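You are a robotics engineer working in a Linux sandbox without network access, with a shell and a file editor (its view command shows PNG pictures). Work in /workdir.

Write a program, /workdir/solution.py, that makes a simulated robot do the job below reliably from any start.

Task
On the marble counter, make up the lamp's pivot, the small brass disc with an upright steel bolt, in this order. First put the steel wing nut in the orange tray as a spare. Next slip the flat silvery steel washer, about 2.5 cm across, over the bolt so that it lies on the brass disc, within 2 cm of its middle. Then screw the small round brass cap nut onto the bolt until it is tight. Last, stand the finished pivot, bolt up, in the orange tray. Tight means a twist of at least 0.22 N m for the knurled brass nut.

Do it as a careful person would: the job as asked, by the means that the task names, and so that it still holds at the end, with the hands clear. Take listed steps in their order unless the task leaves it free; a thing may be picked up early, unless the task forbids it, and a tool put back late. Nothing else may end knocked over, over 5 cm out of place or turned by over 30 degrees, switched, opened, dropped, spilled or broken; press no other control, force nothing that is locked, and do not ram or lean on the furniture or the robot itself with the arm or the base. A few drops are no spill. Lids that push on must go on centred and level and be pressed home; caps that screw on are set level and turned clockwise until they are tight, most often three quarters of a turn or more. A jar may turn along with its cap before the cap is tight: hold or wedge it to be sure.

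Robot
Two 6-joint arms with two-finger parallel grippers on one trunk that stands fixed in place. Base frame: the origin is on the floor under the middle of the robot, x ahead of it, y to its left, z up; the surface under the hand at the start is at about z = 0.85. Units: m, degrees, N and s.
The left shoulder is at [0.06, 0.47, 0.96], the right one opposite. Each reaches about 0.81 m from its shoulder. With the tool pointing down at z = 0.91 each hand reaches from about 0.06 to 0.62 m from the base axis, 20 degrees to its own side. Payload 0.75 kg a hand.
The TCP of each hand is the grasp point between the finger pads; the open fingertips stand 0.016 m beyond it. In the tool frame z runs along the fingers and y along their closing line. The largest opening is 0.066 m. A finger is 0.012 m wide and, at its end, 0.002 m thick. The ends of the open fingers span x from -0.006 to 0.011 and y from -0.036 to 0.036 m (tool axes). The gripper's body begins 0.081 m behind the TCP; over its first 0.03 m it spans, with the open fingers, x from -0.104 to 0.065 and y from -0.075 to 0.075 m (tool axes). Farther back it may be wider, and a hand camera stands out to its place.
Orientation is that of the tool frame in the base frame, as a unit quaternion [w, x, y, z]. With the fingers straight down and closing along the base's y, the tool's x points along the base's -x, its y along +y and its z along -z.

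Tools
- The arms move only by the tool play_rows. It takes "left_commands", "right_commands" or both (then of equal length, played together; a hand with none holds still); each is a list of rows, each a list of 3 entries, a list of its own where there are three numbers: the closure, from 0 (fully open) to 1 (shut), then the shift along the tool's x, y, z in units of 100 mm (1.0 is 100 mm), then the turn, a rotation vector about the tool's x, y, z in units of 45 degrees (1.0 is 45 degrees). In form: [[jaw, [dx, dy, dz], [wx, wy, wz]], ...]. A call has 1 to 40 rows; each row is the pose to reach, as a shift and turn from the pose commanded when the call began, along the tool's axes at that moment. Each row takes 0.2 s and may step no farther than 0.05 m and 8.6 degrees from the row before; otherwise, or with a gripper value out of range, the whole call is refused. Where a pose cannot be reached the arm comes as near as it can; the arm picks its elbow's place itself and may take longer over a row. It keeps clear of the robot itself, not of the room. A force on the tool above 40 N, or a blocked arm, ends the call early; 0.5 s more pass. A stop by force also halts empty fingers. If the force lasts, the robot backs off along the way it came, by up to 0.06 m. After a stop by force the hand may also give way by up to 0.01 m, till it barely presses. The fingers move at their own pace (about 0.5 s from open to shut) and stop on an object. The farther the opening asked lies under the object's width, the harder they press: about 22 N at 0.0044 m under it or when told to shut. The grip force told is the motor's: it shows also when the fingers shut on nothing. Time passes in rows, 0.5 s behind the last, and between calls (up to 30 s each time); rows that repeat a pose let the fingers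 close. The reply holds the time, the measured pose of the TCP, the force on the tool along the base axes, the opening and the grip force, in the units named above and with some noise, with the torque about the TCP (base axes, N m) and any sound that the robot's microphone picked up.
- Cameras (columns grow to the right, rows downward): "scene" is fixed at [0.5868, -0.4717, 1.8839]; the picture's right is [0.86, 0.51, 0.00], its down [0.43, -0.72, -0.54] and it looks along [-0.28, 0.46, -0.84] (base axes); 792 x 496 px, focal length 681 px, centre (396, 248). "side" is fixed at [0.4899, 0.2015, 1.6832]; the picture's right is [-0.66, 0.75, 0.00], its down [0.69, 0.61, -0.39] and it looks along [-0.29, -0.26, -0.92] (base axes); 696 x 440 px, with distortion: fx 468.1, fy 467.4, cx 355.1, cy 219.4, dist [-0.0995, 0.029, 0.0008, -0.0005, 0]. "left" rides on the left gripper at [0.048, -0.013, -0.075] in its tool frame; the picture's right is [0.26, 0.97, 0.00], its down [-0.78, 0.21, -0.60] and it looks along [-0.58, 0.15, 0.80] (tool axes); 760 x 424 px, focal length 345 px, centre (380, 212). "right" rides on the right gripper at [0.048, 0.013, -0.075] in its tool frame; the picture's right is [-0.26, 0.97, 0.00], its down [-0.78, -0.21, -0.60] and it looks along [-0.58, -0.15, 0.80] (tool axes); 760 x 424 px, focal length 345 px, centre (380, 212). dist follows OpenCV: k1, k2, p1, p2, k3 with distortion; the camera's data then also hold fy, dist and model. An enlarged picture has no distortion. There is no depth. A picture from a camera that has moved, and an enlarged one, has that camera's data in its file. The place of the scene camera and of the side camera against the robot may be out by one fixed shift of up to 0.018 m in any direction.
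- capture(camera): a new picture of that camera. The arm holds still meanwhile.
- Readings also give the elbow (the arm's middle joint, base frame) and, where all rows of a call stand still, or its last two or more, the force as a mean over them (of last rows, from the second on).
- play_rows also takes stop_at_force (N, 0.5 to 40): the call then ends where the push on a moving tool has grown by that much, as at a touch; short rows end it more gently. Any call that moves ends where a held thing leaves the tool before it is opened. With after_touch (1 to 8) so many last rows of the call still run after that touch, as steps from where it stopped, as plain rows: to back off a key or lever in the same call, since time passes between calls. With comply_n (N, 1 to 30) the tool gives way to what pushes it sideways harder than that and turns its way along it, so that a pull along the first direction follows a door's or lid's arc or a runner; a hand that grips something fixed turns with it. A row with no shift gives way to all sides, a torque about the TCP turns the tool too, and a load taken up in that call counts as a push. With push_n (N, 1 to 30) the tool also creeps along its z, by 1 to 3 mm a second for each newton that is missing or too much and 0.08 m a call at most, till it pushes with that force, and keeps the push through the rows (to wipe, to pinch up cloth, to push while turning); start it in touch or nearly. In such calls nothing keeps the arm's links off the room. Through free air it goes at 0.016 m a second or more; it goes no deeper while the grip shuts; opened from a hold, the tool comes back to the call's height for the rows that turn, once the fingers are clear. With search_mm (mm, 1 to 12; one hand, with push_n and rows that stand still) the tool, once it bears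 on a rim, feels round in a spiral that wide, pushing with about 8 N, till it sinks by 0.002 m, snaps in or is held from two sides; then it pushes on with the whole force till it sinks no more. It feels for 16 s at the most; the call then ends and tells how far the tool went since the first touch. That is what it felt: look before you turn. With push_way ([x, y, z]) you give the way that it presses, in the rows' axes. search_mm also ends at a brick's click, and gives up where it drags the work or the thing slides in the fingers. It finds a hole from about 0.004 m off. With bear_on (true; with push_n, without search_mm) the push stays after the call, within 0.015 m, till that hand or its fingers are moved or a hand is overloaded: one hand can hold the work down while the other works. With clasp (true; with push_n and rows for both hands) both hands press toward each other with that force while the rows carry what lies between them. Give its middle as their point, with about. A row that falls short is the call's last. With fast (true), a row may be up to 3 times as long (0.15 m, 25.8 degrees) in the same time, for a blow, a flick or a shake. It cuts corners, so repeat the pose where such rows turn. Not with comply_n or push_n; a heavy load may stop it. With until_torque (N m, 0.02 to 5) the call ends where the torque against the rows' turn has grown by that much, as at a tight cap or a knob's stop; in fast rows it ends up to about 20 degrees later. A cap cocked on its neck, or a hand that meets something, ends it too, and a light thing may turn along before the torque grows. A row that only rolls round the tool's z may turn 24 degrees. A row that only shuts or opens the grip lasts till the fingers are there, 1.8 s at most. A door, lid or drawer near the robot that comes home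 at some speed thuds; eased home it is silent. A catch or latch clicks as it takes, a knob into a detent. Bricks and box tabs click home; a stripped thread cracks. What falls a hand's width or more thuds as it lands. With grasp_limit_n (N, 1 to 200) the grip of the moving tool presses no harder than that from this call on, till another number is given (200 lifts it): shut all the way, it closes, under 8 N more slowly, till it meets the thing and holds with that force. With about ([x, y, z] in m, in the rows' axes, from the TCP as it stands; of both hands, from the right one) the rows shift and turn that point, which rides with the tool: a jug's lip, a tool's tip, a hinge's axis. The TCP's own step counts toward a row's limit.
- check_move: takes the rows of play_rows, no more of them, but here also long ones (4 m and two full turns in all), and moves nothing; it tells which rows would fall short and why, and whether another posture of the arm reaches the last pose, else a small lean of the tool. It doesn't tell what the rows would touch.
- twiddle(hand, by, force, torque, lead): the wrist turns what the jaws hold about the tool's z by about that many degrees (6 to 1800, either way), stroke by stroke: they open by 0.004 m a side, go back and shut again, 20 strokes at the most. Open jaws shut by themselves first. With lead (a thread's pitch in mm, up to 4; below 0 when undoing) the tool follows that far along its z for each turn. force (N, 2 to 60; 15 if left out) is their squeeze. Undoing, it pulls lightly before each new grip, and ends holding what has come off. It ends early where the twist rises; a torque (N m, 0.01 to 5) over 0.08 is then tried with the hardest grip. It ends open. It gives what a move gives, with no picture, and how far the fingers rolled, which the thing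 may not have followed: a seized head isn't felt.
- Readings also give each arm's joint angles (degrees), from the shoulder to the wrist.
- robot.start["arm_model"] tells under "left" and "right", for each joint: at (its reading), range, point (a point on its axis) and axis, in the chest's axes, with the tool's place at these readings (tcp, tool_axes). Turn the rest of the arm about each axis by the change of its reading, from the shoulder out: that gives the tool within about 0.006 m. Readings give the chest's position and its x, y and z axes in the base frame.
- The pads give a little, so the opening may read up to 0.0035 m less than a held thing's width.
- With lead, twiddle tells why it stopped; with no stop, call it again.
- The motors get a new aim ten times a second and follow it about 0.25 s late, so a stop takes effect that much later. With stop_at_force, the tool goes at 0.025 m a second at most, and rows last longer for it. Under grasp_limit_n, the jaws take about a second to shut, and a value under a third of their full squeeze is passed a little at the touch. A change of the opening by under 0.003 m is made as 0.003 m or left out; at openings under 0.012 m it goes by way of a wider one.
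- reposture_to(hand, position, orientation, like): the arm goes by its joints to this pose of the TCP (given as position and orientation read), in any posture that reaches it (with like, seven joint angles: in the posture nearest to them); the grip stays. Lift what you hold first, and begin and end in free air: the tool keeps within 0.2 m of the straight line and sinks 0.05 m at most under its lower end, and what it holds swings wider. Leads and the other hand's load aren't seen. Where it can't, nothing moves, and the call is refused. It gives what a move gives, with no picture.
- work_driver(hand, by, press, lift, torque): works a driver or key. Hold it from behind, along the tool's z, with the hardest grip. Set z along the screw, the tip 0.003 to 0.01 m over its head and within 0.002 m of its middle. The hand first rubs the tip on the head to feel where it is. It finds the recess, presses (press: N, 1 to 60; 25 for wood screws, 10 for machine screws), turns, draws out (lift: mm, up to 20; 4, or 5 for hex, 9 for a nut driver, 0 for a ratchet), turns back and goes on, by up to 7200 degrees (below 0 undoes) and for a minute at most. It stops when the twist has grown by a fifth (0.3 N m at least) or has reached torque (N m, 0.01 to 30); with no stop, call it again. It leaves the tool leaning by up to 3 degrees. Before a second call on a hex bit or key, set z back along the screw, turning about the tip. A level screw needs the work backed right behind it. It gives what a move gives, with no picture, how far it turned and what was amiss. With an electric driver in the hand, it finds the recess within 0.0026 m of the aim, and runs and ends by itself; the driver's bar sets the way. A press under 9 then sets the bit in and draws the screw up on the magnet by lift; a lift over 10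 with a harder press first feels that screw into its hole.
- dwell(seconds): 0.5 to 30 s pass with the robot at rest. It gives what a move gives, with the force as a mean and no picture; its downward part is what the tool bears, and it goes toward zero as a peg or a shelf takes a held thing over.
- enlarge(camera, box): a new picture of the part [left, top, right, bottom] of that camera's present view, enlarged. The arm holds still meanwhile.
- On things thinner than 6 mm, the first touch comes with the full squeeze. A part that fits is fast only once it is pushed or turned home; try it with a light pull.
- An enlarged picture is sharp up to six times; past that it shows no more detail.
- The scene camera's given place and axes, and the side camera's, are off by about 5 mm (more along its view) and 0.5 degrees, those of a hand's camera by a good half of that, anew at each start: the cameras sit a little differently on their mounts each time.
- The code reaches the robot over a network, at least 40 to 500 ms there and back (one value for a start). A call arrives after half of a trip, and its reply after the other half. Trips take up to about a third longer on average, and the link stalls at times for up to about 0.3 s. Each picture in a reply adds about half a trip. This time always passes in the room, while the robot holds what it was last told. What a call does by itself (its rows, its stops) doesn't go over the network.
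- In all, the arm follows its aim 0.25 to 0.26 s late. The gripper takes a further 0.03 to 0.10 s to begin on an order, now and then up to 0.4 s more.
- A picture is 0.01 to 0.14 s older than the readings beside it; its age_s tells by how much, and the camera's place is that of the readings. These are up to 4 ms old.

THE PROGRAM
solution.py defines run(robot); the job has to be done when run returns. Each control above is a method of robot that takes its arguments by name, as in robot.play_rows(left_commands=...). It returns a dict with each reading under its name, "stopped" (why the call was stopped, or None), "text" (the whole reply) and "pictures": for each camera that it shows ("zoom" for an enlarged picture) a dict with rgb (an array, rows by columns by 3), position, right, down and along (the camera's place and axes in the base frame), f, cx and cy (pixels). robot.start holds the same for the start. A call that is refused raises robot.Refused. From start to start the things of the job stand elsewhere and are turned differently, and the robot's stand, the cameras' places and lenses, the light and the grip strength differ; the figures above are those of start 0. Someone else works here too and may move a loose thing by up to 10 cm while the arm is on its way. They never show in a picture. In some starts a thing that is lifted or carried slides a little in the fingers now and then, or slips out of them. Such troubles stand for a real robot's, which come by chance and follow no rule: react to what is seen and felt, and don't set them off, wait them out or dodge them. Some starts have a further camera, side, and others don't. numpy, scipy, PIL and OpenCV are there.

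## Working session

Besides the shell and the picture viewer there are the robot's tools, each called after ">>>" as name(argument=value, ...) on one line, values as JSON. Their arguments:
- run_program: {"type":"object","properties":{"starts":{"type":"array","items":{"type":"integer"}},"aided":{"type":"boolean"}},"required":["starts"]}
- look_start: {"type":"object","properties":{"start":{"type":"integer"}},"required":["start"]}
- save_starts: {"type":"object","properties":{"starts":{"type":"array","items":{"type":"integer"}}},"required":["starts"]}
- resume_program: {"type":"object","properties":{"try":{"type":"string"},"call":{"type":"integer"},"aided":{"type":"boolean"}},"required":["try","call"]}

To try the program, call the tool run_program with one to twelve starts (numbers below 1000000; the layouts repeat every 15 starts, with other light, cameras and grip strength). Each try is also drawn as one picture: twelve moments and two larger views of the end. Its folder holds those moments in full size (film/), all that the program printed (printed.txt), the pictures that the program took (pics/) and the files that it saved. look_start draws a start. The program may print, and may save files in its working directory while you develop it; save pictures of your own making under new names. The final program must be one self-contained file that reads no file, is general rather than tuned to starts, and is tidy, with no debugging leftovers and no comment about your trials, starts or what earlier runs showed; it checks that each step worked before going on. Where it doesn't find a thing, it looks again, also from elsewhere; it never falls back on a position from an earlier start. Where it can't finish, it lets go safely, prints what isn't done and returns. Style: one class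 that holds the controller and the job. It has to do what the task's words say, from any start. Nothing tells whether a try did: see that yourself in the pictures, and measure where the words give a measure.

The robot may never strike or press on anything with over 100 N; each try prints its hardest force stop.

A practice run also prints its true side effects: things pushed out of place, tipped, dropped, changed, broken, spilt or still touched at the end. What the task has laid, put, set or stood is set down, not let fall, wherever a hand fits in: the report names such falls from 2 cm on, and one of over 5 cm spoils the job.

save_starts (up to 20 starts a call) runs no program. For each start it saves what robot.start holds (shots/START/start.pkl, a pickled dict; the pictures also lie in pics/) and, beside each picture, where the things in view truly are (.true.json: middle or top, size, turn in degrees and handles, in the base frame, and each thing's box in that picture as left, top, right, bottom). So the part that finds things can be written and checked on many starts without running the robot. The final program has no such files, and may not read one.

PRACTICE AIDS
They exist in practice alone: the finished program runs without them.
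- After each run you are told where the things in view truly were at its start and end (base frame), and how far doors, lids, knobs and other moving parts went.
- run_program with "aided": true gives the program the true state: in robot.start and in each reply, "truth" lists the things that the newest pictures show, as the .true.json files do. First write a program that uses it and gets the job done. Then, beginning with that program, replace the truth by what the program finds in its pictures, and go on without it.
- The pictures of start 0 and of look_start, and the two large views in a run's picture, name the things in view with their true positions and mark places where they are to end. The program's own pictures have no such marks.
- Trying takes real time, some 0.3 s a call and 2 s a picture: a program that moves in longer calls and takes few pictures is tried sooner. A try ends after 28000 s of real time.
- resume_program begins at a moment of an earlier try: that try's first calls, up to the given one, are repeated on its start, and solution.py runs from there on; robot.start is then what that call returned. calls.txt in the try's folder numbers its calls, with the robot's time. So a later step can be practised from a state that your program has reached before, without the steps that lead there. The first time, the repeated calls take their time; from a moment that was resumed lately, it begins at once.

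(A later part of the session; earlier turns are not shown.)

```bash
cd /workdir && cat mk.sh && wc -l src/*.py && cat src/10_geometry.py src/20_things.py
```

```text
cat src/10_geometry.py src/20_things.py src/25_chain.py src/30_arm.py src/40_look.py src/50_handle.py src/60_job.py > core.py
if [ "$1" = final ]; then cp core.py solution.py; else cat core.py src/90_debug.py $1 > solution.py; fi
python3 -m py_compile solution.py
  322 src/10_geometry.py
  226 src/20_things.py
  110 src/25_chain.py
  158 src/30_arm.py
  166 src/40_look.py
  192 src/50_handle.py
  211 src/60_job.py
   84 src/90_debug.py
 1469 total
"""Makes up the lamp's pivot: wing nut into the tray, washer and cap nut onto the bolt, pivot into the tray.

The hand cameras map the marble's pattern and then read their true poses off it, which makes up for the
soft joints. Poses are 4 x 4 matrices in the counter frame: the base frame, raised to the marble.
"""
import collections
import functools
import itertools

import cv2
import numpy as np
from scipy.ndimage import maximum_filter1d
from scipy.spatial.transform import Rotation

MM = 0.001
HANDS = ("left", "right")
UP = np.array([0.0, 0.0, 1.0])
OPENING = 66 * MM
TIP = np.array([2.8, 0.0, 16.0]) * MM   # middle between the fingertips, tool frame
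MAP_CORNER = np.array([0.12, -0.34])
MAP_SIZE = (1160, 1600)
MAP_STEP = 0.5 * MM


# ---------------------------------------------------------------- poses

def pose(rotation=np.eye(3), position=(0, 0, 0)):
    result = np.eye(4)
    result[:3, :3], result[:3, 3] = rotation, position
    return result


def turn(vector):
    """Rotation matrix of a rotation vector in degrees."""
    return Rotation.from_rotvec(np.asarray(vector, float), degrees=True).as_matrix()


def turn_of(rotation):
    return Rotation.from_matrix(rotation).as_rotvec(degrees=True)


def carry(frame, points):
    return np.asarray(points) @ frame[:3, :3].T + frame[:3, 3]


def shifted(frame, shift):
    return pose(frame[:3, :3], frame[:3, 3] + shift)


def nudged(frame, step):
    return pose(turn(step[3:6]) @ frame[:3, :3], frame[:3, 3] + step[:3])


def pointing(yaw, lean=0.0, toward=None):
    """Tool axes: fingers down, camera looking along the heading yaw; then leaned to point toward a heading."""
    across = turn([0, 0, yaw if toward is None else toward])[:, 1]
    return turn(-lean * across) @ turn([0, 0, yaw]) @ np.diag([-1.0, 1.0, -1.0])


def tips_at(point, axes):
    """The TCP pose that puts the middle of the fingertips at a point."""
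    return pose(axes, np.asarray(point) - axes @ TIP)


def upright(x=0.0, y=0.0, z=0.0, yaw=0.0):
    return pose(turn([0, 0, yaw]), (x, y, z))


def path(start, goal, stride=0.03, roll=0.0):
    """Evenly spaced poses from start (left out) to goal, with so much of the turn made round the tool's z."""
    shift = goal[:3, 3] - start[:3, 3]
    spin = turn_of(goal[:3, :3] @ turn([0, 0, -roll]) @ start[:3, :3].T)
    count = int(max(np.linalg.norm(shift) / stride, (np.linalg.norm(spin) + abs(roll)) / 8)) + 1
    return [nudged(start, part * np.r_[shift, spin]) @ upright(yaw=part * roll)
            for part in np.linspace(0, 1, count + 1)[1:]]


# ---------------------------------------------------------------- pictures
# A view is a dict: rgb, the camera matrix K and the camera's pose T in the counter frame.

def camera_pose(picture):
    axes = np.array([picture["right"], picture["down"], picture["along"]]).T
    return pose(Rotation.from_matrix(axes).as_matrix(), picture["position"])


def view_of(picture, frame):
    matrix = np.array([[picture["f"], 0, picture["cx"] - 0.5],
                       [0, picture.get("fy", picture["f"]), picture["cy"] - 0.5],
                       [0, 0, 1]])
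    rgb = np.ascontiguousarray(picture["rgb"])
    if picture.get("dist") is not None:
        rgb = cv2.undistort(rgb, matrix, np.asarray(picture["dist"], float))
    return {"rgb": rgb, "K": matrix, "T": frame}


def project(view, points):
    rays = (np.asarray(points) - view["T"][:3, 3]) @ view["T"][:3, :3] @ view["K"].T
    return rays[..., :2] / np.maximum(rays[..., 2:], 1e-6)


def on_plane(view, pixels, height=0.0):
    """Where the rays of the pixels meet a level plane."""
    rays = np.c_[pixels, np.ones(len(pixels))] @ np.linalg.inv(view["K"]).T @ view["T"][:3, :3].T
    return view["T"][:3, 3] + rays * (height - view["T"][2, 3]) / rays[:, 2:]


def from_above(view, image, corner, size, height=0.0):
    """An image of the view redrawn on a level grid: columns along x, rows along y."""
    grid = np.c_[np.eye(3)[:, :2] * MAP_STEP, np.r_[corner, height] - view["T"][:3, 3]]
    warp = view["K"] @ view["T"][:3, :3].T @ grid
    flat = cv2.warpPerspective(image, warp, size, flags=cv2.INTER_LINEAR | cv2.WARP_INVERSE_MAP)
    depth = np.add.outer(warp[2, 1] * np.arange(size[1]), warp[2, 0] * np.arange(size[0])) + warp[2, 2]
    flat[depth <= 0] = 0
    return flat


def sample(image, pixels):
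    pixels = np.clip(pixels, -9, 9999).astype(np.float32)
    return cv2.remap(image, pixels[..., 0], pixels[..., 1], cv2.INTER_LINEAR)


def blur(image, sigma):
    return cv2.GaussianBlur(image.astype(np.float32), (0, 0), sigma)


# ---------------------------------------------------------------- the marble's pattern

def pattern(view, corner, size):
    """The marble's fine pattern seen from above, evened out in contrast, and where it is valid."""
    rgb = blur(view["rgb"], 0.7)
    high, low = rgb.max(2), rgb.min(2)
    marble = (high > 0.35 * np.percentile(high, 95)) & (low > 0.55 * high) & (low < 250)
    marble = cv2.erode(marble.astype(np.float32), np.ones((5, 5)), borderValue=0)
    grey = from_above(view, np.log(0.4 * rgb[..., 1] + 0.6 * rgb[..., 2] + 5), corner, size)
    valid = (from_above(view, marble, corner, size) > 0.99).astype(np.float32)

    def mean(image, sigma):
        return blur(image * valid, sigma) / (blur(valid, sigma) + 1e-4)

    detail = mean(grey, 1.2) - mean(grey, 6)
    return valid * detail / np.sqrt(mean(detail ** 2, 10) + 0.008 ** 2), valid


def consistent(first, second, tolerance):
    """The point pairs that one homography explains."""
    if len(first) >= 12:
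        _, keep = cv2.findHomography(first, second, cv2.RANSAC, tolerance)
        if keep is not None and keep.sum() >= 12:
            return first[keep.ravel() > 0], second[keep.ravel() > 0]
    return np.zeros((0, 2)), np.zeros((0, 2))


def keypoints(detail, valid):
    image = np.clip(128 + 50 * cv2.pyrDown(detail), 0, 255).astype(np.uint8)
    points, features = cv2.SIFT_create(3000).detectAndCompute(image, (cv2.pyrDown(valid) > 0.99).astype(np.uint8))
    return 2 * np.array([point.pt for point in points]).reshape(-1, 2), features


def rough_matches(first, second):
    """Like places in two sets of keypoints, however these are turned or shifted."""
    pairs = np.zeros((0, 2), int)
    if min(len(first[0]), len(second[0])) > 12:
        found = cv2.BFMatcher().knnMatch(first[1], second[1], k=2)
        pairs = np.array([(a.queryIdx, a.trainIdx) for a, b in found if a.distance < 0.8 * b.distance], int)
    a, b = first[0][pairs.reshape(-1, 2)[:, 0]], second[0][pairs.reshape(-1, 2)[:, 1]]
    near = np.linalg.norm(a - b, axis=1) < 0.15 / MAP_STEP
    return consistent(a[near], b[near], 3.0)


def fine_matches(first, second, reach, half=16, spacing=20):
    """Like places in two patterns that lie within reach (pixels) of each other."""
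    shared = cv2.blur(first[1] * second[1], (2 * half + 1, 2 * half + 1))
    edge = half + reach
    pairs = []
    for y, x in np.argwhere(shared[edge:-edge:spacing, edge:-edge:spacing] > 0.75) * spacing + edge:
        likeness = cv2.matchTemplate(second[0][y - edge:y + edge + 1, x - edge:x + edge + 1],
                                     first[0][y - half:y + half + 1, x - half:x + half + 1], cv2.TM_CCOEFF_NORMED)
        _, peak, _, (i, j) = cv2.minMaxLoc(likeness)
        if 0.5 < peak < 0.9999 and 0 < min(i, j) and max(i, j) < 2 * reach:
            before, after = likeness[[j, j - 1], [i - 1, i]], likeness[[j, j + 1], [i + 1, i]]
            fine = (before - after) / (2 * (before + after - 2 * peak) - 1e-9)
            pairs.append((x, y, x + i - reach + fine[0], y + j - reach + fine[1]))
    pairs = np.array(pairs, float).reshape(-1, 4)
    return consistent(pairs[:, :2], pairs[:, 2:], 1.0)


def plane_motion(view, pixels):
    """The pixels' places on the counter, their change with the camera's pose, and their coarseness."""
    places = on_plane(view, pixels)
    rays = places - view["T"][:3, 3]
    motion = np.concatenate([np.broadcast_to(np.eye(3), (len(rays), 3, 3)),
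                             np.cross(np.eye(3), rays[:, None]).transpose(0, 2, 1) * np.pi / 180], axis=2)
    slide = motion[:, :2] - (rays[:, :2] / rays[:, 2:])[:, :, None] * motion[:, 2:]
    coarse = (rays ** 2).sum(1) / np.abs(rays[:, 2]) / view["K"][0, 0]
    return places[:, :2], slide, 0.08 * MM + 0.15 * coarse


def robust_rows(slide, gap, noise):
    """Least-squares rows for gaps of a given noise, with outliers weighted down."""
    size = np.linalg.norm(gap, axis=1) / noise
    weight = 1 / noise / np.sqrt(1 + (size / max(1.0, 1.5 * np.median(size))) ** 2)
    return (slide * weight[:, None, None]).reshape(-1, slide.shape[2]), (gap * weight[:, None]).ravel()


def adjust(views, read, ties):
    """Move the cameras, from near their read poses, until tied pixels show the same places."""
    count = len(views)
    trust = np.tile([1 / (6 * MM)] * 3 + [1 / 4.0] * 3, count)
    height = np.tile([0, 0, 1e6, 0, 0, 0], count)
    for _ in range(12):
        drift = np.concatenate([np.r_[view["T"][:3, 3] - frame[:3, 3], turn_of(view["T"][:3, :3] @ frame[:3, :3].T)]
                                for view, frame in zip(views, read)])
        normal = np.diag(trust ** 2) + np.outer(height, height)
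        pull = normal @ drift
        for a, b, pixels_a, pixels_b in ties:
            place_a, slide_a, noise_a = plane_motion(views[a], pixels_a)
            place_b, slide_b, noise_b = plane_motion(views[b], pixels_b)
            rows, gap = robust_rows(np.concatenate([slide_a, -slide_b], axis=2), place_a - place_b,
                                    np.hypot(noise_a, noise_b))
            slots = np.r_[6 * a:6 * a + 6, 6 * b:6 * b + 6]
            normal[np.ix_(slots, slots)] += rows.T @ rows
            pull[slots] += rows.T @ gap
        for view, step in zip(views, np.linalg.solve(normal, -pull).reshape(-1, 6)):
            view["T"] = nudged(view["T"], step)


def grid_places(cells, corner):
    return np.c_[cells * MAP_STEP + corner, np.zeros(len(cells))]


def tie_together(views):
    """Find the true poses of overlapping views of the marble; return the views that are tied in."""
    read = [view["T"] for view in views]
    ties = []
    for rough in (True, False):
        patterns = [pattern(view, MAP_CORNER, MAP_SIZE) for view in views]
        points = [keypoints(*each) for each in patterns] if rough else None
        ties = []
        for a, b in itertools.combinations(range(len(views)), 2):
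            cells = rough_matches(points[a], points[b]) if rough else fine_matches(patterns[a], patterns[b], 6)
            if len(cells[0]):
                ties.append((a, b, project(views[a], grid_places(cells[0], MAP_CORNER)),
                             project(views[b], grid_places(cells[1], MAP_CORNER))))
        adjust(views, read, ties)
    return [view for k, view in enumerate(views) if any(k in tie[:2] for tie in ties)]


def mosaic(views):
    """One pattern of the whole counter; sharper views count for more."""
    total, weights = np.zeros((2,) + MAP_SIZE[::-1], np.float32)
    x, y = (MAP_CORNER[k] + MAP_STEP * np.arange(MAP_SIZE[k]) for k in (0, 1))
    for view in views:
        detail, valid = pattern(view, MAP_CORNER, MAP_SIZE)
        eye = view["T"][:3, 3]
        coarse = (np.add.outer((y - eye[1]) ** 2, (x - eye[0]) ** 2) + eye[2] ** 2) / eye[2] / view["K"][0, 0]
        weight = valid / (0.5 + coarse / MM) ** 2
        total += weight * detail
        weights += weight
    return total / (weights + 1e-6), (weights > 0).astype(np.float32)


def locate_camera(view, marble):
    """Correct the view's pose by the map of the marble; tell whether that worked."""
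    guess = view["T"]
    eye, ahead = guess[:3, 3], guess[:2, 2] / max(np.linalg.norm(guess[:2, 2]), 0.3)
    side = int(np.clip(2.2 * eye[2], 0.28, 0.45) / MAP_STEP)
    middle = (eye[:2] + ahead * max(0.6 * eye[2], 0.1) - MAP_CORNER) / MAP_STEP
    x, y = np.clip(middle - side / 2, 0, np.array(MAP_SIZE) - side).astype(int)
    corner = MAP_CORNER + MAP_STEP * np.array([x, y])
    known = [layer[y:y + side, x:x + side] for layer in marble]

    def improve(match):
        seen, mapped = match(pattern(view, corner, (side, side)))
        if not len(seen):
            return None
        pixels, targets = project(view, grid_places(seen, corner)), grid_places(mapped, corner)[:, :2]
        trust = np.diag([1 / (5 * MM)] * 3 + [1 / 2.0] * 3)
        for _ in range(6):
            places, slide, noise = plane_motion(view, pixels)
            rows, gap = robust_rows(slide, places - targets, noise)
            drift = np.r_[view["T"][:3, 3] - eye, turn_of(view["T"][:3, :3] @ guess[:3, :3].T)]
            step = np.linalg.lstsq(np.vstack([rows, trust]), -np.r_[gap, trust @ drift], rcond=None)[0]
            view["T"] = nudged(view["T"], step)
        if np.median(np.linalg.norm(places - targets, axis=1) / noise) > 1.5:
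            return None
        return np.median(np.linalg.norm(seen - mapped, axis=1))

    for match in (lambda seen: fine_matches(seen, known, 12),
                  lambda seen: rough_matches(keypoints(*seen), keypoints(*known))):
        moved = improve(match)
        if moved is not None and (moved < 1.5 or improve(lambda seen: fine_matches(seen, known, 4)) is not None):
            return True
        view["T"] = guess
    return False


# ---------------------------------------------------------------- the fingers

def mount_by_fingers(view, width):
    """The camera's true pose in the tool frame, from the dark fingertips; and how clear they were."""
    points, ahead = [], []
    for side in (-1, 1):
        corners = np.array([[10.5, 4.2, 6], [7.7, 1.4, 16], [7.7, 0, 16], [-2.1, 0, 16], [-9.1, 1.9, -4]]) * MM
        corners[:, 1] = side * (corners[:, 1] + width / 2)
        for k in (0, 2, 3):
            edge = corners[k + 1] - corners[k]
            points += [corners[k] + edge * part for part in np.linspace(0.1, 0.9 if k == 2 else 0.5, 12)]
            ahead += [edge * 0.01 * side] * 12
    points = np.array(points)
    along = project(view, points + ahead) - project(view, points)
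    outward = along[:, ::-1] * [-1, 1] / np.linalg.norm(along, axis=1)[:, None]
    light = np.minimum(view["rgb"].max(2) / np.percentile(view["rgb"].max(2), 80), 0.8)
    offset, clear = np.zeros(3), 0.0
    for step, count in ((0.9 * MM, 12), (0.3 * MM, 5), (0.08 * MM, 6)):
        gap = max(1.0, step * view["K"][0, 0] / 0.1)
        offsets = offset + step * np.array(list(itertools.product(range(-count, count + 1), repeat=3)))
        pixels = project(view, points - offsets[:, None])
        smooth = blur(light, gap * 0.6)
        scores = (sample(smooth, pixels + gap * outward) - sample(smooth, pixels - gap * outward)).mean(1)
        offset, clear = offsets[scores.argmax()], scores.max()
    return shifted(view["T"], offset), clear


# ---------------------------------------------------------------- the things
# A shape is a list of convex solids, each given by points around the middle of the thing's foot.

def rings(*sections):
    """Points on circles around z, each given by radius and height in mm."""
    angles = np.linspace(0, 2 * np.pi, 60, endpoint=False)
    return np.vstack([np.c_[r * np.cos(angles), r * np.sin(angles), np.full(60, z)] for r, z in sections]) * MM


def rounded(length, width, radius, height):
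    corner = rings((radius, height)) @ turn([0, 0, 3])
    return corner + np.sign(corner) * [length / 2 - radius, width / 2 - radius, 0] * MM


def wing(side):
    profile = [(7.2, 3.0), (5.3, 9.5), (14.0, 18.8), (16.8, 19.5), (18.5, 18.0), (18.8, 15.5), (16.3, 11.5)]
    return np.array([(side * x, y, z) for x, z in profile for y in (-1.2, 1.2)]) * MM


SHAPES = {
    "tray": [np.vstack([rounded(125.2, 85.2, 12, 20.2), rounded(120, 80, 10, 2)])],
    "pivot": [rings((33.4, 0.3), (33.5, 3.1))],
    "cap nut": [rings((14.35, 0), (14.35, 8.6), (11.4, 15.3), (6, 18.2), (1, 19))],
    "washer": [rings((11.85, 2.1)), rings((6.4, 2.1))],
    "wing nut": [rings((5.95, 8.5)), rings((3.55, 8.5)), wing(-1), wing(1)],
    "bolt end": [rings((3.0, 59.8))],
}
# Height and radii (mm) of the circles by which the round things are spotted.
CIRCLES = {"pivot": (2.1, [33.5]), "cap nut": (8.5, [14.3]), "washer": (2.1, [11.9, 6.4]),
           "wing nut": (8.5, [5.95, 3.55])}
RADIUS = {"tray": 50 * MM, "pivot": 33.5 * MM, "cap nut": 14 * MM, "washer": 12 * MM, "wing nut": 19 * MM}
GOOD_FIT = {"tray": 0.55, "pivot": 0.55, "cap nut": 0.52, "washer": 0.58, "wing nut": 0.45}


def contour(view, solids, frame, count=60):
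    """Points along the solids' outlines in the thing's own frame, and their normals in the picture."""
    points, normals = [], []
    for solid in solids:
        pixels = project(view, carry(frame, solid))
        loop = cv2.convexHull(pixels.astype(np.float32), returnPoints=False).ravel()
        loop = np.r_[loop, loop[0]]
        sides = np.diff(pixels[loop], axis=0)
        lengths = np.linalg.norm(sides, axis=1) + 1e-9
        run = np.r_[0, np.cumsum(lengths)]
        stops = (np.arange(count) + 0.5) / count * run[-1]
        points.append(np.array([np.interp(stops, run, axis) for axis in solid[loop].T]).T)
        normals.append((sides[:, ::-1] * [1, -1] / lengths[:, None])[np.searchsorted(run, stops) - 1])
    return np.vstack(points), np.vstack(normals)


def pixel_size(view, point):
    return max((point - view["T"][:3, 3]) @ view["T"][:3, 2], 0.01) / view["K"][0, 0]


def unhidden(view):
    """Where the picture shows no dark finger or arm."""
    if "unhidden" not in view:
        light = blur(view["rgb"].max(2), 1.0)
        dark = cv2.morphologyEx((light < 0.33 * np.percentile(light, 95)).astype(np.uint8),
                                cv2.MORPH_OPEN, np.ones((3, 3), np.uint8))
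        _, labels = cv2.connectedComponents(dark)
        at_border = np.r_[labels[0], labels[-1], labels[:, 0], labels[:, -1]]
        free = ~np.isin(labels, at_border[at_border > 0])
        view["unhidden"] = cv2.erode(free.astype(np.float32), np.ones((7, 7)), borderValue=0)
    return view["unhidden"]


def edges(image, sigma):
    """The colour structure tensor (xx, xy, yy), scaled so that a clear edge gives about one."""
    smooth = np.log(blur(image, sigma) + 30)
    dx, dy = (cv2.Sobel(smooth, cv2.CV_32F, *order, scale=sigma / 8) for order in ((1, 0), (0, 1)))
    tensor = np.dstack([np.einsum("ijk,ijk->ij", a, b) for a, b in ((dx, dx), (dx, dy), (dy, dy))])
    energy = tensor[..., 0] + tensor[..., 2]
    return tensor / (energy + 0.012 * np.sqrt(energy) + 0.008 ** 2)[..., None]


def edge_scores(view, solids, frame, trials, slack):
    """For each trial pose near a frame, how well edges follow the outline; and the part in view."""
    points, normals = contour(view, solids, frame)
    seen = sample(unhidden(view), project(view, carry(frame, points))[None])[0] > 0.5
    if seen.mean() < 0.15:
        return np.zeros(len(trials)), 0.0
    sigma = float(np.clip(round(2 * slack / pixel_size(view, frame[:3, 3])) / 2, 0.8, 5))
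    if ("edges", sigma) not in view:
        view["edges", sigma] = edges(view["rgb"], sigma) * unhidden(view)[..., None]
    moved = points[seen] @ trials[:, :3, :3].transpose(0, 2, 1) + trials[:, None, :3, 3]
    x, y = normals[seen].T
    across = np.c_[x * x - y * y, 4 * x * y, y * y - x * x]
    return np.einsum("tpk,pk->t", sample(view["edges", sigma], project(view, moved)), across) / len(seen), seen.mean()


def fit(views, solids, frame, spread, plane=np.eye(3)):
    """The pose within spread (x, y, z, turns about them) of a frame that best fits the views' edges.

    Also gives the fit's quality, from 0 to 1, and how much of the outline was in view."""
    spread = np.r_[spread, np.zeros(6 - len(spread))]
    free = np.flatnonzero(spread)
    count = {1: 20, 2: 12, 3: 6}.get(len(free), 2)
    lattice = np.array(list(itertools.product(np.linspace(-1, 1, 2 * count + 1), repeat=len(free))))
    while True:
        steps = np.zeros((len(lattice), 6))
        steps[:, free] = lattice * spread[free]
        trials = np.tile(np.eye(4), (len(steps), 1, 1))
        trials[:, :3, :3] = turn(steps[:, 3:] @ plane.T) @ frame[:3, :3]
        trials[:, :3, 3] = frame[:3, 3] + steps[:, :3] @ plane.T
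        pitch = spread[:3].max() / count
        results = [edge_scores(view, solids, frame, trials, max(0.5 * pitch, 0.12 * MM)) for view in views]
        scores, seen = (sum(each) for each in zip(*results))
        if not seen:
            return frame, 0.0, 0.0
        frame = trials[scores.argmax()]
        if pitch < 0.07 * MM:
            return frame, scores.max() / seen, seen
        spread = spread * min(0.55, 2.0 / count)


def tints(view):
    """Each pixel's brightness, green and blue, the latter against red, all relative to the marble's."""
    if "tints" not in view:
        rgb = blur(view["rgb"], 1.0) + 1
        values = np.dstack([rgb[..., 0], rgb[..., 1] / rgb[..., 0], rgb[..., 2] / rgb[..., 0]])
        some = values[::4, ::4].reshape(-1, 3)
        marble = some[(some[:, 0] > 0.5 * np.percentile(some[:, 0], 95)) & (some[:, 1] > 0.78) & (some[:, 2] > 0.6)]
        view["tints"] = values / (np.median(marble, axis=0) if len(marble) > 200 else np.float32([200, 0.93, 0.84]))
    return view["tints"]


def looks_like(name, views, frame):
    """Whether the colours in and around a fitted outline suit that thing."""
    inside, around = [], []
    for view in views:
        outline = project(view, carry(frame, contour(view, [np.vstack(SHAPES[name])], frame)[0]))
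        for scales, found in (((0.6, 0.8), inside), ((1.3, 1.5), around)):
            pixels = outline.mean(0) + np.multiply.outer(scales, outline - outline.mean(0))
            shown = sample(unhidden(view), pixels) > 0.5
            if shown.any():
                found.append(sample(tints(view), pixels)[shown])
    if not inside or not around:
        return False
    green, blue = np.percentile(np.vstack(inside), 35, axis=0)[1:]
    if name == "tray":
        return green < 0.78
    on_counter = np.median(np.vstack(around)[:, 0]) > 0.5
    return on_counter and (green > 0.72 and blue < 0.78) == (name in ("pivot", "cap nut"))


def footprint(view, height):
    """The map cells that a view covers well: their slices, first corner and size."""
    rows, columns = view["rgb"].shape[:2]
    places = on_plane(view, np.mgrid[0:columns:15j, 0:rows:15j].reshape(2, -1).T, height)
    cells = (places[(places - view["T"][:3, 3]) @ view["T"][:3, 2] > 0, :2] - MAP_CORNER) / MAP_STEP
    low = np.clip(cells.min(0, initial=1e9), 0, np.array(MAP_SIZE) - 8).astype(int)
    high = np.clip(cells.max(0, initial=0), low + 8, MAP_SIZE).astype(int)
    return np.s_[low[1]:high[1], low[0]:high[0]], MAP_CORNER + low * MAP_STEP, tuple((high - low).tolist())


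def tray_guesses(views):
    orange, shown = np.zeros((2,) + MAP_SIZE[::-1], np.float32)
    for view in views:
        cells, corner, size = footprint(view, 18 * MM)
        light, green, _ = np.moveaxis(tints(view), 2, 0)
        orange[cells] += from_above(view, unhidden(view) * ((green < 0.76) & (light > 0.5)), corner, size, 18 * MM)
        shown[cells] += from_above(view, unhidden(view), corner, size, 18 * MM)
    mask = cv2.morphologyEx((orange > 0.5 * shown + 0.1).astype(np.uint8), cv2.MORPH_OPEN, np.ones((5, 5), np.uint8))
    guesses = []
    for blob in cv2.findContours(mask, cv2.RETR_EXTERNAL, cv2.CHAIN_APPROX_SIMPLE)[0]:
        middle, sides, angle = cv2.minAreaRect(blob)
        if 0.05 < min(sides) * MAP_STEP < 0.11 and 0.09 < max(sides) * MAP_STEP < 0.16:
            guesses.append(pose(turn([0, 0, angle + 90 * (sides[0] < sides[1])]),
                                grid_places(np.array([middle]), MAP_CORNER)[0]))
    return guesses


def round_guesses(name, views, allowed, count=4):
    """The places where edges best follow that thing's circles."""
    height, radii = CIRCLES[name]
    field = np.zeros(MAP_SIZE[::-1] + (3,), np.float32)
    for view in views:
        cells, corner, size = footprint(view, height * MM)
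        xx, xy, yy = np.moveaxis(edges(from_above(view, view["rgb"], corner, size, height * MM), 0.9), 2, 0)
        shown = from_above(view, unhidden(view), corner, size, height * MM)
        field[cells] += np.dstack([(xx - yy) * shown, 2 * xy * shown, shown])
    reach = int(max(radii) * MM / MAP_STEP) + 4
    y, x = np.mgrid[-reach:reach + 1, -reach:reach + 1]
    band = sum(np.exp(-(np.hypot(x, y) - radius * MM / MAP_STEP) ** 2) for radius in radii)
    angle = 2 * np.arctan2(y, x)
    along, askew, shown = (cv2.filter2D(field[..., k].copy(), -1, band * factor / band.sum())
                           for k, factor in enumerate((np.cos(angle), np.sin(angle), 1)))
    score = (along + askew) / (shown + 0.5)
    peaks = np.argwhere((score == cv2.dilate(score, np.ones((25, 25)))) & (score > 0.08))
    places = grid_places(peaks[np.argsort(-score[tuple(peaks.T)]), ::-1], MAP_CORNER)
    return [pose(position=place) for place in places if allowed(place)][:count]


def refit(name, views, frame, slack):
    """A thing's pose near a frame, on the same level; the fit's quality; how much was in view."""
    swing = {"tray": 1000, "wing nut": 4000}.get(name, 0) * slack
    return fit(views, SHAPES[name], frame, [slack, slack, 0, 0, 0, swing])


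def spot(name, views, allowed):
    """The pose of a thing that stands on the counter at an allowed place, or None."""
    best, best_quality = None, GOOD_FIT[name]
    for guess in tray_guesses(views) if name == "tray" else round_guesses(name, views, allowed):
        if name == "wing nut":
            guess = max((guess @ pose(turn([0, 0, yaw])) for yaw in range(0, 180, 5)), key=lambda frame: sum(
                edge_scores(view, SHAPES[name], frame, frame[None], 0.5 * MM)[0][0] for view in views))
        frame, quality, seen = refit(name, views, guess, (12 if name == "tray" else 2.5) * MM)
        quality *= min(1.0, seen / 0.6)
        if quality > best_quality and allowed(frame[:3, 3]) and looks_like(name, views, frame):
            best, best_quality = frame, quality
    return best


def true_scale(views, things):
    """By how much the map has to grow for the tray and the disc to have their real sizes."""
    def quality(scale):
        return sum(fit(views, [solid / scale for solid in SHAPES[name]], things[name], [0.8 * MM] * 2)[1]
                   for name in ("tray", "pivot") if things.get(name) is not None)

    scales = np.linspace(0.97, 1.03, 31)
    scores = np.array([quality(scale) for scale in scales])
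    weights = np.exp((scores - scores.max()) / 0.02)
    return weights @ scales / weights.sum()
```

```bash
cd /workdir && cat src/25_chain.py src/30_arm.py
```

```text
# ---------------------------------------------------------------- room and reach
# A bulk is a list of boxes in mm: the spans along x, y and z, and a radius added round the sides.

BULKS = {
    "tray": [(-62, 62, 36, 42, 0, 22, 0), (-62, 62, -42, -36, 0, 22, 0),
             (56, 62, -42, 42, 0, 22, 0), (-62, -56, -42, 42, 0, 22, 0)],
    "pivot": [(0, 0, 0, 0, 0, 5, 33.5), (0, 0, 0, 0, 0, 60, 6)],
    "cap nut": [(0, 0, 0, 0, 0, 19, 14)],
    "washer": [(0, 0, 0, 0, 0, 3, 12)],
    "wing nut": [(0, 0, 0, 0, 0, 9, 7), (-17, 17, 0, 0, 3, 19, 2)],
}


def hand_bulk(hand, opening):
    """The rail, body, wrist, the two cameras with their stalks, and the fingers, in the tool frame."""
    camera = -13 if hand == "left" else 13
    boxes = [(-20, 20, -75, 75, -98, -74), (-38, 30, -18, 18, -135, -80), (-30, 30, -30, 30, -220, -135),
             (-104, -63, -22, 22, -112, -90), (-112, -38, -22, 22, -137, -105),
             (20, 65, camera - 9, camera + 9, -89, -66)]
    for z in range(16, -74, -10):
        thick, wide = min(4 + 0.44 * (16 - z), 26), min(7 + 0.33 * (16 - z), 28)
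        boxes += [(2 - wide, 2 + wide, y, y + thick, z - 10, z) for y in (opening / 2 / MM, -opening / 2 / MM - thick)]
    return [box + (0,) for box in boxes]


@functools.lru_cache(maxsize=None)
def hand_points(hand, opening):
    return MM * np.vstack([list(itertools.product(*(np.linspace(low, high, int(high - low) // 14 + 2)
                                                    for low, high in np.reshape(box[:6], (3, 2)))))
                           for box in hand_bulk(hand, opening)])


def room(points, bulk, frame):
    """The least distance from points to a bulk that stands at a frame."""
    boxes = np.array(bulk) * MM
    local = carry(np.linalg.inv(frame), points)[:, None]
    beyond = np.maximum(np.maximum(boxes[:, 0:6:2] - local, local - boxes[:, 1:6:2]), 0)
    return np.hypot(np.maximum(np.hypot(beyond[..., 0], beyond[..., 1]) - boxes[:, 6], 0), beyond[..., 2]).min()


def unit(vector):
    return vector / (np.linalg.norm(vector) + 1e-12)


def arccos(cosine):
    return np.degrees(np.arccos(np.clip(cosine, -1, 1)))


def heading(vector):
    return np.degrees(np.arctan2(vector[1], vector[0]))


def arm_of(start, hand):
    """The shoulder's place and the lengths of the upper arm, the forearm and the hand."""
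    model = start["arm_model"][hand]
    joints = np.array([model["point"][1], model["point"][3], model["point"][5], model["tcp"]])
    return joints[0] + start["chest position"], np.linalg.norm(np.diff(joints, axis=0), axis=1)


def posture(arm, tool):
    """How an arm stands for a read tool pose: its angles, and its joints as point, axis and stiffness."""
    shoulder, (upper, lower, hand) = arm
    wrist = tool[:3, 3] - hand * tool[:3, 2]
    span = np.linalg.norm(wrist - shoulder)
    across = unit(np.cross(UP, wrist - shoulder))
    rise = arccos((upper ** 2 + span ** 2 - lower ** 2) / (2 * upper * span))
    elbow = shoulder + upper * turn(-rise * across) @ unit(wrist - shoulder)
    forearm = unit(wrist - elbow)
    hinge = unit(np.cross(forearm, tool[:3, 2]))
    return {"lift": 90 - arccos((elbow - shoulder)[2] / upper),
            "bend": arccos((span ** 2 - upper ** 2 - lower ** 2) / (2 * upper * lower)),
            "swivel": arccos(hinge @ across),
            "flex": arccos(forearm @ tool[:3, 2]),
            "roll": heading([hinge @ tool[:3, 1], hinge @ tool[:3, 0]]),
            "joints": [(shoulder, across, 265), (elbow, across, 227), (wrist, forearm, 10.4), (wrist, hinge, 37)]}


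def swung(arm, tool, angle):
    """A read tool pose turned upward about the shoulder."""
    shoulder, across, _ = posture(arm, tool)["joints"][0]
    swing = turn(-angle * across)
    return pose(swing, shoulder - swing @ shoulder) @ tool


def raised(arm, tool, height):
    """A read tool pose lifted by the shoulder alone."""
    return swung(arm, tool, np.degrees(height / np.linalg.norm((tool[:3, 3] - arm[0])[:2])))


def sag(arm, tool):
    """By about how many degrees the shoulder trails its aim while it lifts the arm."""
    return 3.2 * np.linalg.norm((tool[:3, 3] - arm[0])[:2])


# ---------------------------------------------------------------- grips

# The pads' point of contact (x, and depth behind the tips), its height on the thing, the opening
# around and on the thing, all in mm; and the steepest lean of the hand in degrees.
Grip = collections.namedtuple("Grip", "x depth height opening width lean")
GRIPS = {"wing nut": Grip(2.8, 3.0, 5.0, 25, 12, 40), "washer": Grip(2.8, 1.2, 1.2, 38, 22.6, 20),
         "cap nut": Grip(0.8, 4.0, 5.5, 44, 26.6, 30), "pivot": Grip(2.0, 10.0, 54.0, 44, 26.6, 40)}


def grip_on(name, lean=0):
    """A thing's pose in the tool frame when a hand that leans so far grips it."""
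    grip, axes = GRIPS[name], pointing(0, lean)
    pad = np.array([grip.x + 2 * np.sign(lean), 0, 16 - grip.depth])
    height = grip.height + 3 * np.sin(np.radians(abs(lean)))
    return np.linalg.inv(pose(axes, (height * UP - axes @ pad) * MM))


# ---------------------------------------------------------------- the job

STATIONS = [("right", 0.29, -0.16, 0), ("left", 0.29, 0.03, -15), ("left", 0.29, 0.12, -5),
            ("left", 0.29, 0.22, 0), ("right", 0.29, -0.04, 15)]    # hand, x, y and yaw for an overview
REST = {"left": (0.25, 0.38, 0.16), "right": (0.25, -0.38, 0.16)}
MEETING = np.array([0.37, 0.15, 0.055])     # where both hands can work on the pivot at once
CLEAR_HEIGHT = 0.1                          # of empty fingertips on their way
TRAY_FLOOR, TRAY_RIM = 3 * MM, 22 * MM
DISC_TOP, BOLT_TOP, THREAD_END = 5 * MM, 60 * MM, 49 * MM
PITCH = 1.5 * MM
TIGHT = 0.22                                # N m
WRIST_STOP = 160.0                          # degrees of roll to either side


class PivotJob:
    """Controls both arms and does the job. A step that goes wrong raises RuntimeError and is tried again."""

    def __init__(self, robot):
        self.robot = robot
        self.state = robot.start
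        self.first_pictures = robot.start["pictures"]
        self.arms = {hand: arm_of(robot.start, hand) for hand in HANDS}
        self.aim = {hand: self.read(hand) for hand in HANDS}
        self.opening = dict.fromkeys(HANDS, OPENING)
        self.error = {hand: upright(z=-0.85) for hand in HANDS}
        self.read_mount, self.mount = {}, {}
        self.marble = self.area = None
        self.things = {}                    # each loose thing's pose; None while it is lost from sight
        self.last_seen = {}                 # where each lost thing was
        self.held = dict.fromkeys(HANDS)    # the name of what each hand carries
        self.hold = None                    # the carried thing's pose in the tool frame

    # ------------------------------------------------------------ the arms

    def call(self, tool, **arguments):
        reply = getattr(self.robot, tool)(**arguments)
        if "left_position" in reply:
            self.state = reply
        return reply

    def read(self, hand):
        w, x, y, z = self.state[hand + "_orientation"]
        return pose(Rotation.from_quat([x, y, z, w]).as_matrix(), self.state[hand + "_position"])

    def corrected(self, hand, read):
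        error = self.error[hand]
        return pose(error[:3, :3] @ read[:3, :3], read[:3, 3] + error[:3, 3])

    def as_read(self, hand, frame):
        error = self.error[hand]
        return pose(error[:3, :3].T @ frame[:3, :3], frame[:3, 3] - error[:3, 3])

    def where(self, hand):
        return self.corrected(hand, self.read(hand))

    def width(self, hand):
        return self.state[hand + "_width"]

    def angles(self, hand, tool):
        return posture(self.arms[hand], self.as_read(hand, tool))

    def miss(self, hand, goal):
        """The shift of the fingertips and the turn that are still lacking."""
        now = self.where(hand)
        return carry(goal, TIP) - carry(now, TIP), turn_of(goal[:3, :3] @ now[:3, :3].T)

    def play(self, hand, aims):
        """Send read poses as rows; tell whether they ran to their end."""
        for first in range(0, len(aims), 40):
            batch = aims[first:first + 40]
            steps = [np.linalg.inv(self.aim[hand]) @ aim for aim in batch]
            rows = [[1 - self.opening[hand] / OPENING, (step[:3, 3] * 10).tolist(),
                     (turn_of(step[:3, :3]) / 45).tolist()] for step in steps]
            reply = self.call("play_rows", **{hand + "_commands": rows})
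            self.aim[hand] = batch[-1]
            if reply["stopped"] or "out of reach" in reply["text"]:
                self.aim[hand] = self.read(hand)
                return False
        return True

    def taut(self, hand, goal):
        """The aim with the shoulder's friction taken up toward a read pose; and whether the shoulder lifts."""
        arm, aim = self.arms[hand], self.aim[hand]
        now, aimed, wanted = (posture(arm, tool)["lift"] for tool in (self.read(hand), aim, goal))
        if wanted > now + 0.25:
            return swung(arm, aim, max(0.0, now + sag(arm, aim) - aimed)), True
        return swung(arm, aim, min(0.0, now - aimed) if wanted < now - 0.25 else 0.0), False

    def glide(self, hand, goal, stride=0.03):
        """Go straight to about a pose; the soft joints leave the tool some millimetres off."""
        arm, goal = self.arms[hand], self.as_read(hand, goal)
        for pace in (stride, stride / 3):
            start, lifting = self.taut(hand, goal)
            aims = path(start, swung(arm, goal, sag(arm, goal) * lifting), pace)
            if self.play(hand, [start] + aims + aims[-1:]):
                return
        raise RuntimeError(f"the {hand} hand was stopped on its way")

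    def nudge(self, hand, shift, spin=(0, 0, 0), dip=0.0):
        """Move the fingertips on from where they are, keeping the joints' lag; then dip by the shoulder alone."""
        arm, lever = self.arms[hand], self.aim[hand][:3, :3] @ TIP
        step = np.r_[shift + lever - turn(spin) @ lever, spin]
        start, _ = self.taut(hand, raised(arm, nudged(self.read(hand), step), -dip))
        aims = path(start, raised(arm, nudged(start, step), -dip), 0.01)
        if not self.play(hand, [start] + aims + aims[-1:]):
            raise RuntimeError(f"the {hand} hand was stopped")

    def settle(self, hand, goal, across, height=2 * MM):
        """Work the tool onto a pose in free air, against the joints' friction, growing less choosy."""
        for patience in np.linspace(1, 2.5, 20):
            shift, spin = self.miss(hand, goal)
            if max(np.linalg.norm(shift[:2]) / across, abs(shift[2]) / height, np.linalg.norm(spin)) < patience:
                return
            self.nudge(hand, shift - np.clip(0.3 * shift, -2 * MM, 2 * MM), spin - np.clip(0.5 * spin, -0.4, 0.4))

    def press(self, hand, force):
        """Bear down harder by so many newtons, without dragging sideways."""
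        tool, step = self.read(hand), np.zeros(6)
        for point, axis, stiffness in posture(self.arms[hand], tool)["joints"]:
            motion = np.cross(axis, tool[:3, 3] - point)
            step -= np.r_[motion, np.degrees(axis)] * motion[2] * force / stiffness
        self.play(hand, path(self.aim[hand], nudged(self.aim[hand], step), 0.005))

    def lower(self, hand, goal, steer=True):
        """Ease the tool down to a pose, or until it touches something; return the height that is left.

        The shoulder leads and the other joints follow only as far as it has gone, so a stall does not drag."""
        stalled = sunk = 0.0
        for _ in range(60):
            shift, spin = self.miss(hand, goal)
            if shift[2] > -0.9 * MM:
                break
            drop = min(2.5 * MM, -shift[2])
            self.nudge(hand, steer * np.r_[0.5 * shift[:2], -sunk], steer * 0.3 * spin, drop - steer * sunk)
            sunk = self.miss(hand, goal)[0][2] - shift[2]
            stalled = stalled + drop if sunk < 0.25 * drop else 0.0
            push = self.state[hand + "_wrist_force"][2]
            if stalled > np.interp(push, [7, 14], [11 * MM, 0]):
                self.press(hand, min(-3, 8 - push))
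                break
        return -self.miss(hand, goal)[0][2]

    def alight(self, hand, goal, height, across):
        """Line up at a height over a pose and sink onto it by the shoulder alone, which keeps the aim true."""
        self.settle(hand, self.corrected(hand, raised(self.arms[hand], self.as_read(hand, goal), height)), across)
        return self.lower(hand, goal, steer=False)

    def roll(self, hand, angle, pitch=0.0, pace=20.0):
        """Turn the tool round its own z, clockwise if above zero, following a thread's pitch."""
        parts = np.linspace(0, angle, int(abs(angle) / pace) + 2)[1:]
        if not self.play(hand, [self.aim[hand] @ upright(z=pitch * part / 360, yaw=part) for part in parts]):
            raise RuntimeError(f"the {hand} wrist was stopped")

    def set_opening(self, hand, opening):
        self.opening[hand] = opening
        self.play(hand, [self.aim[hand]] * 2)
```

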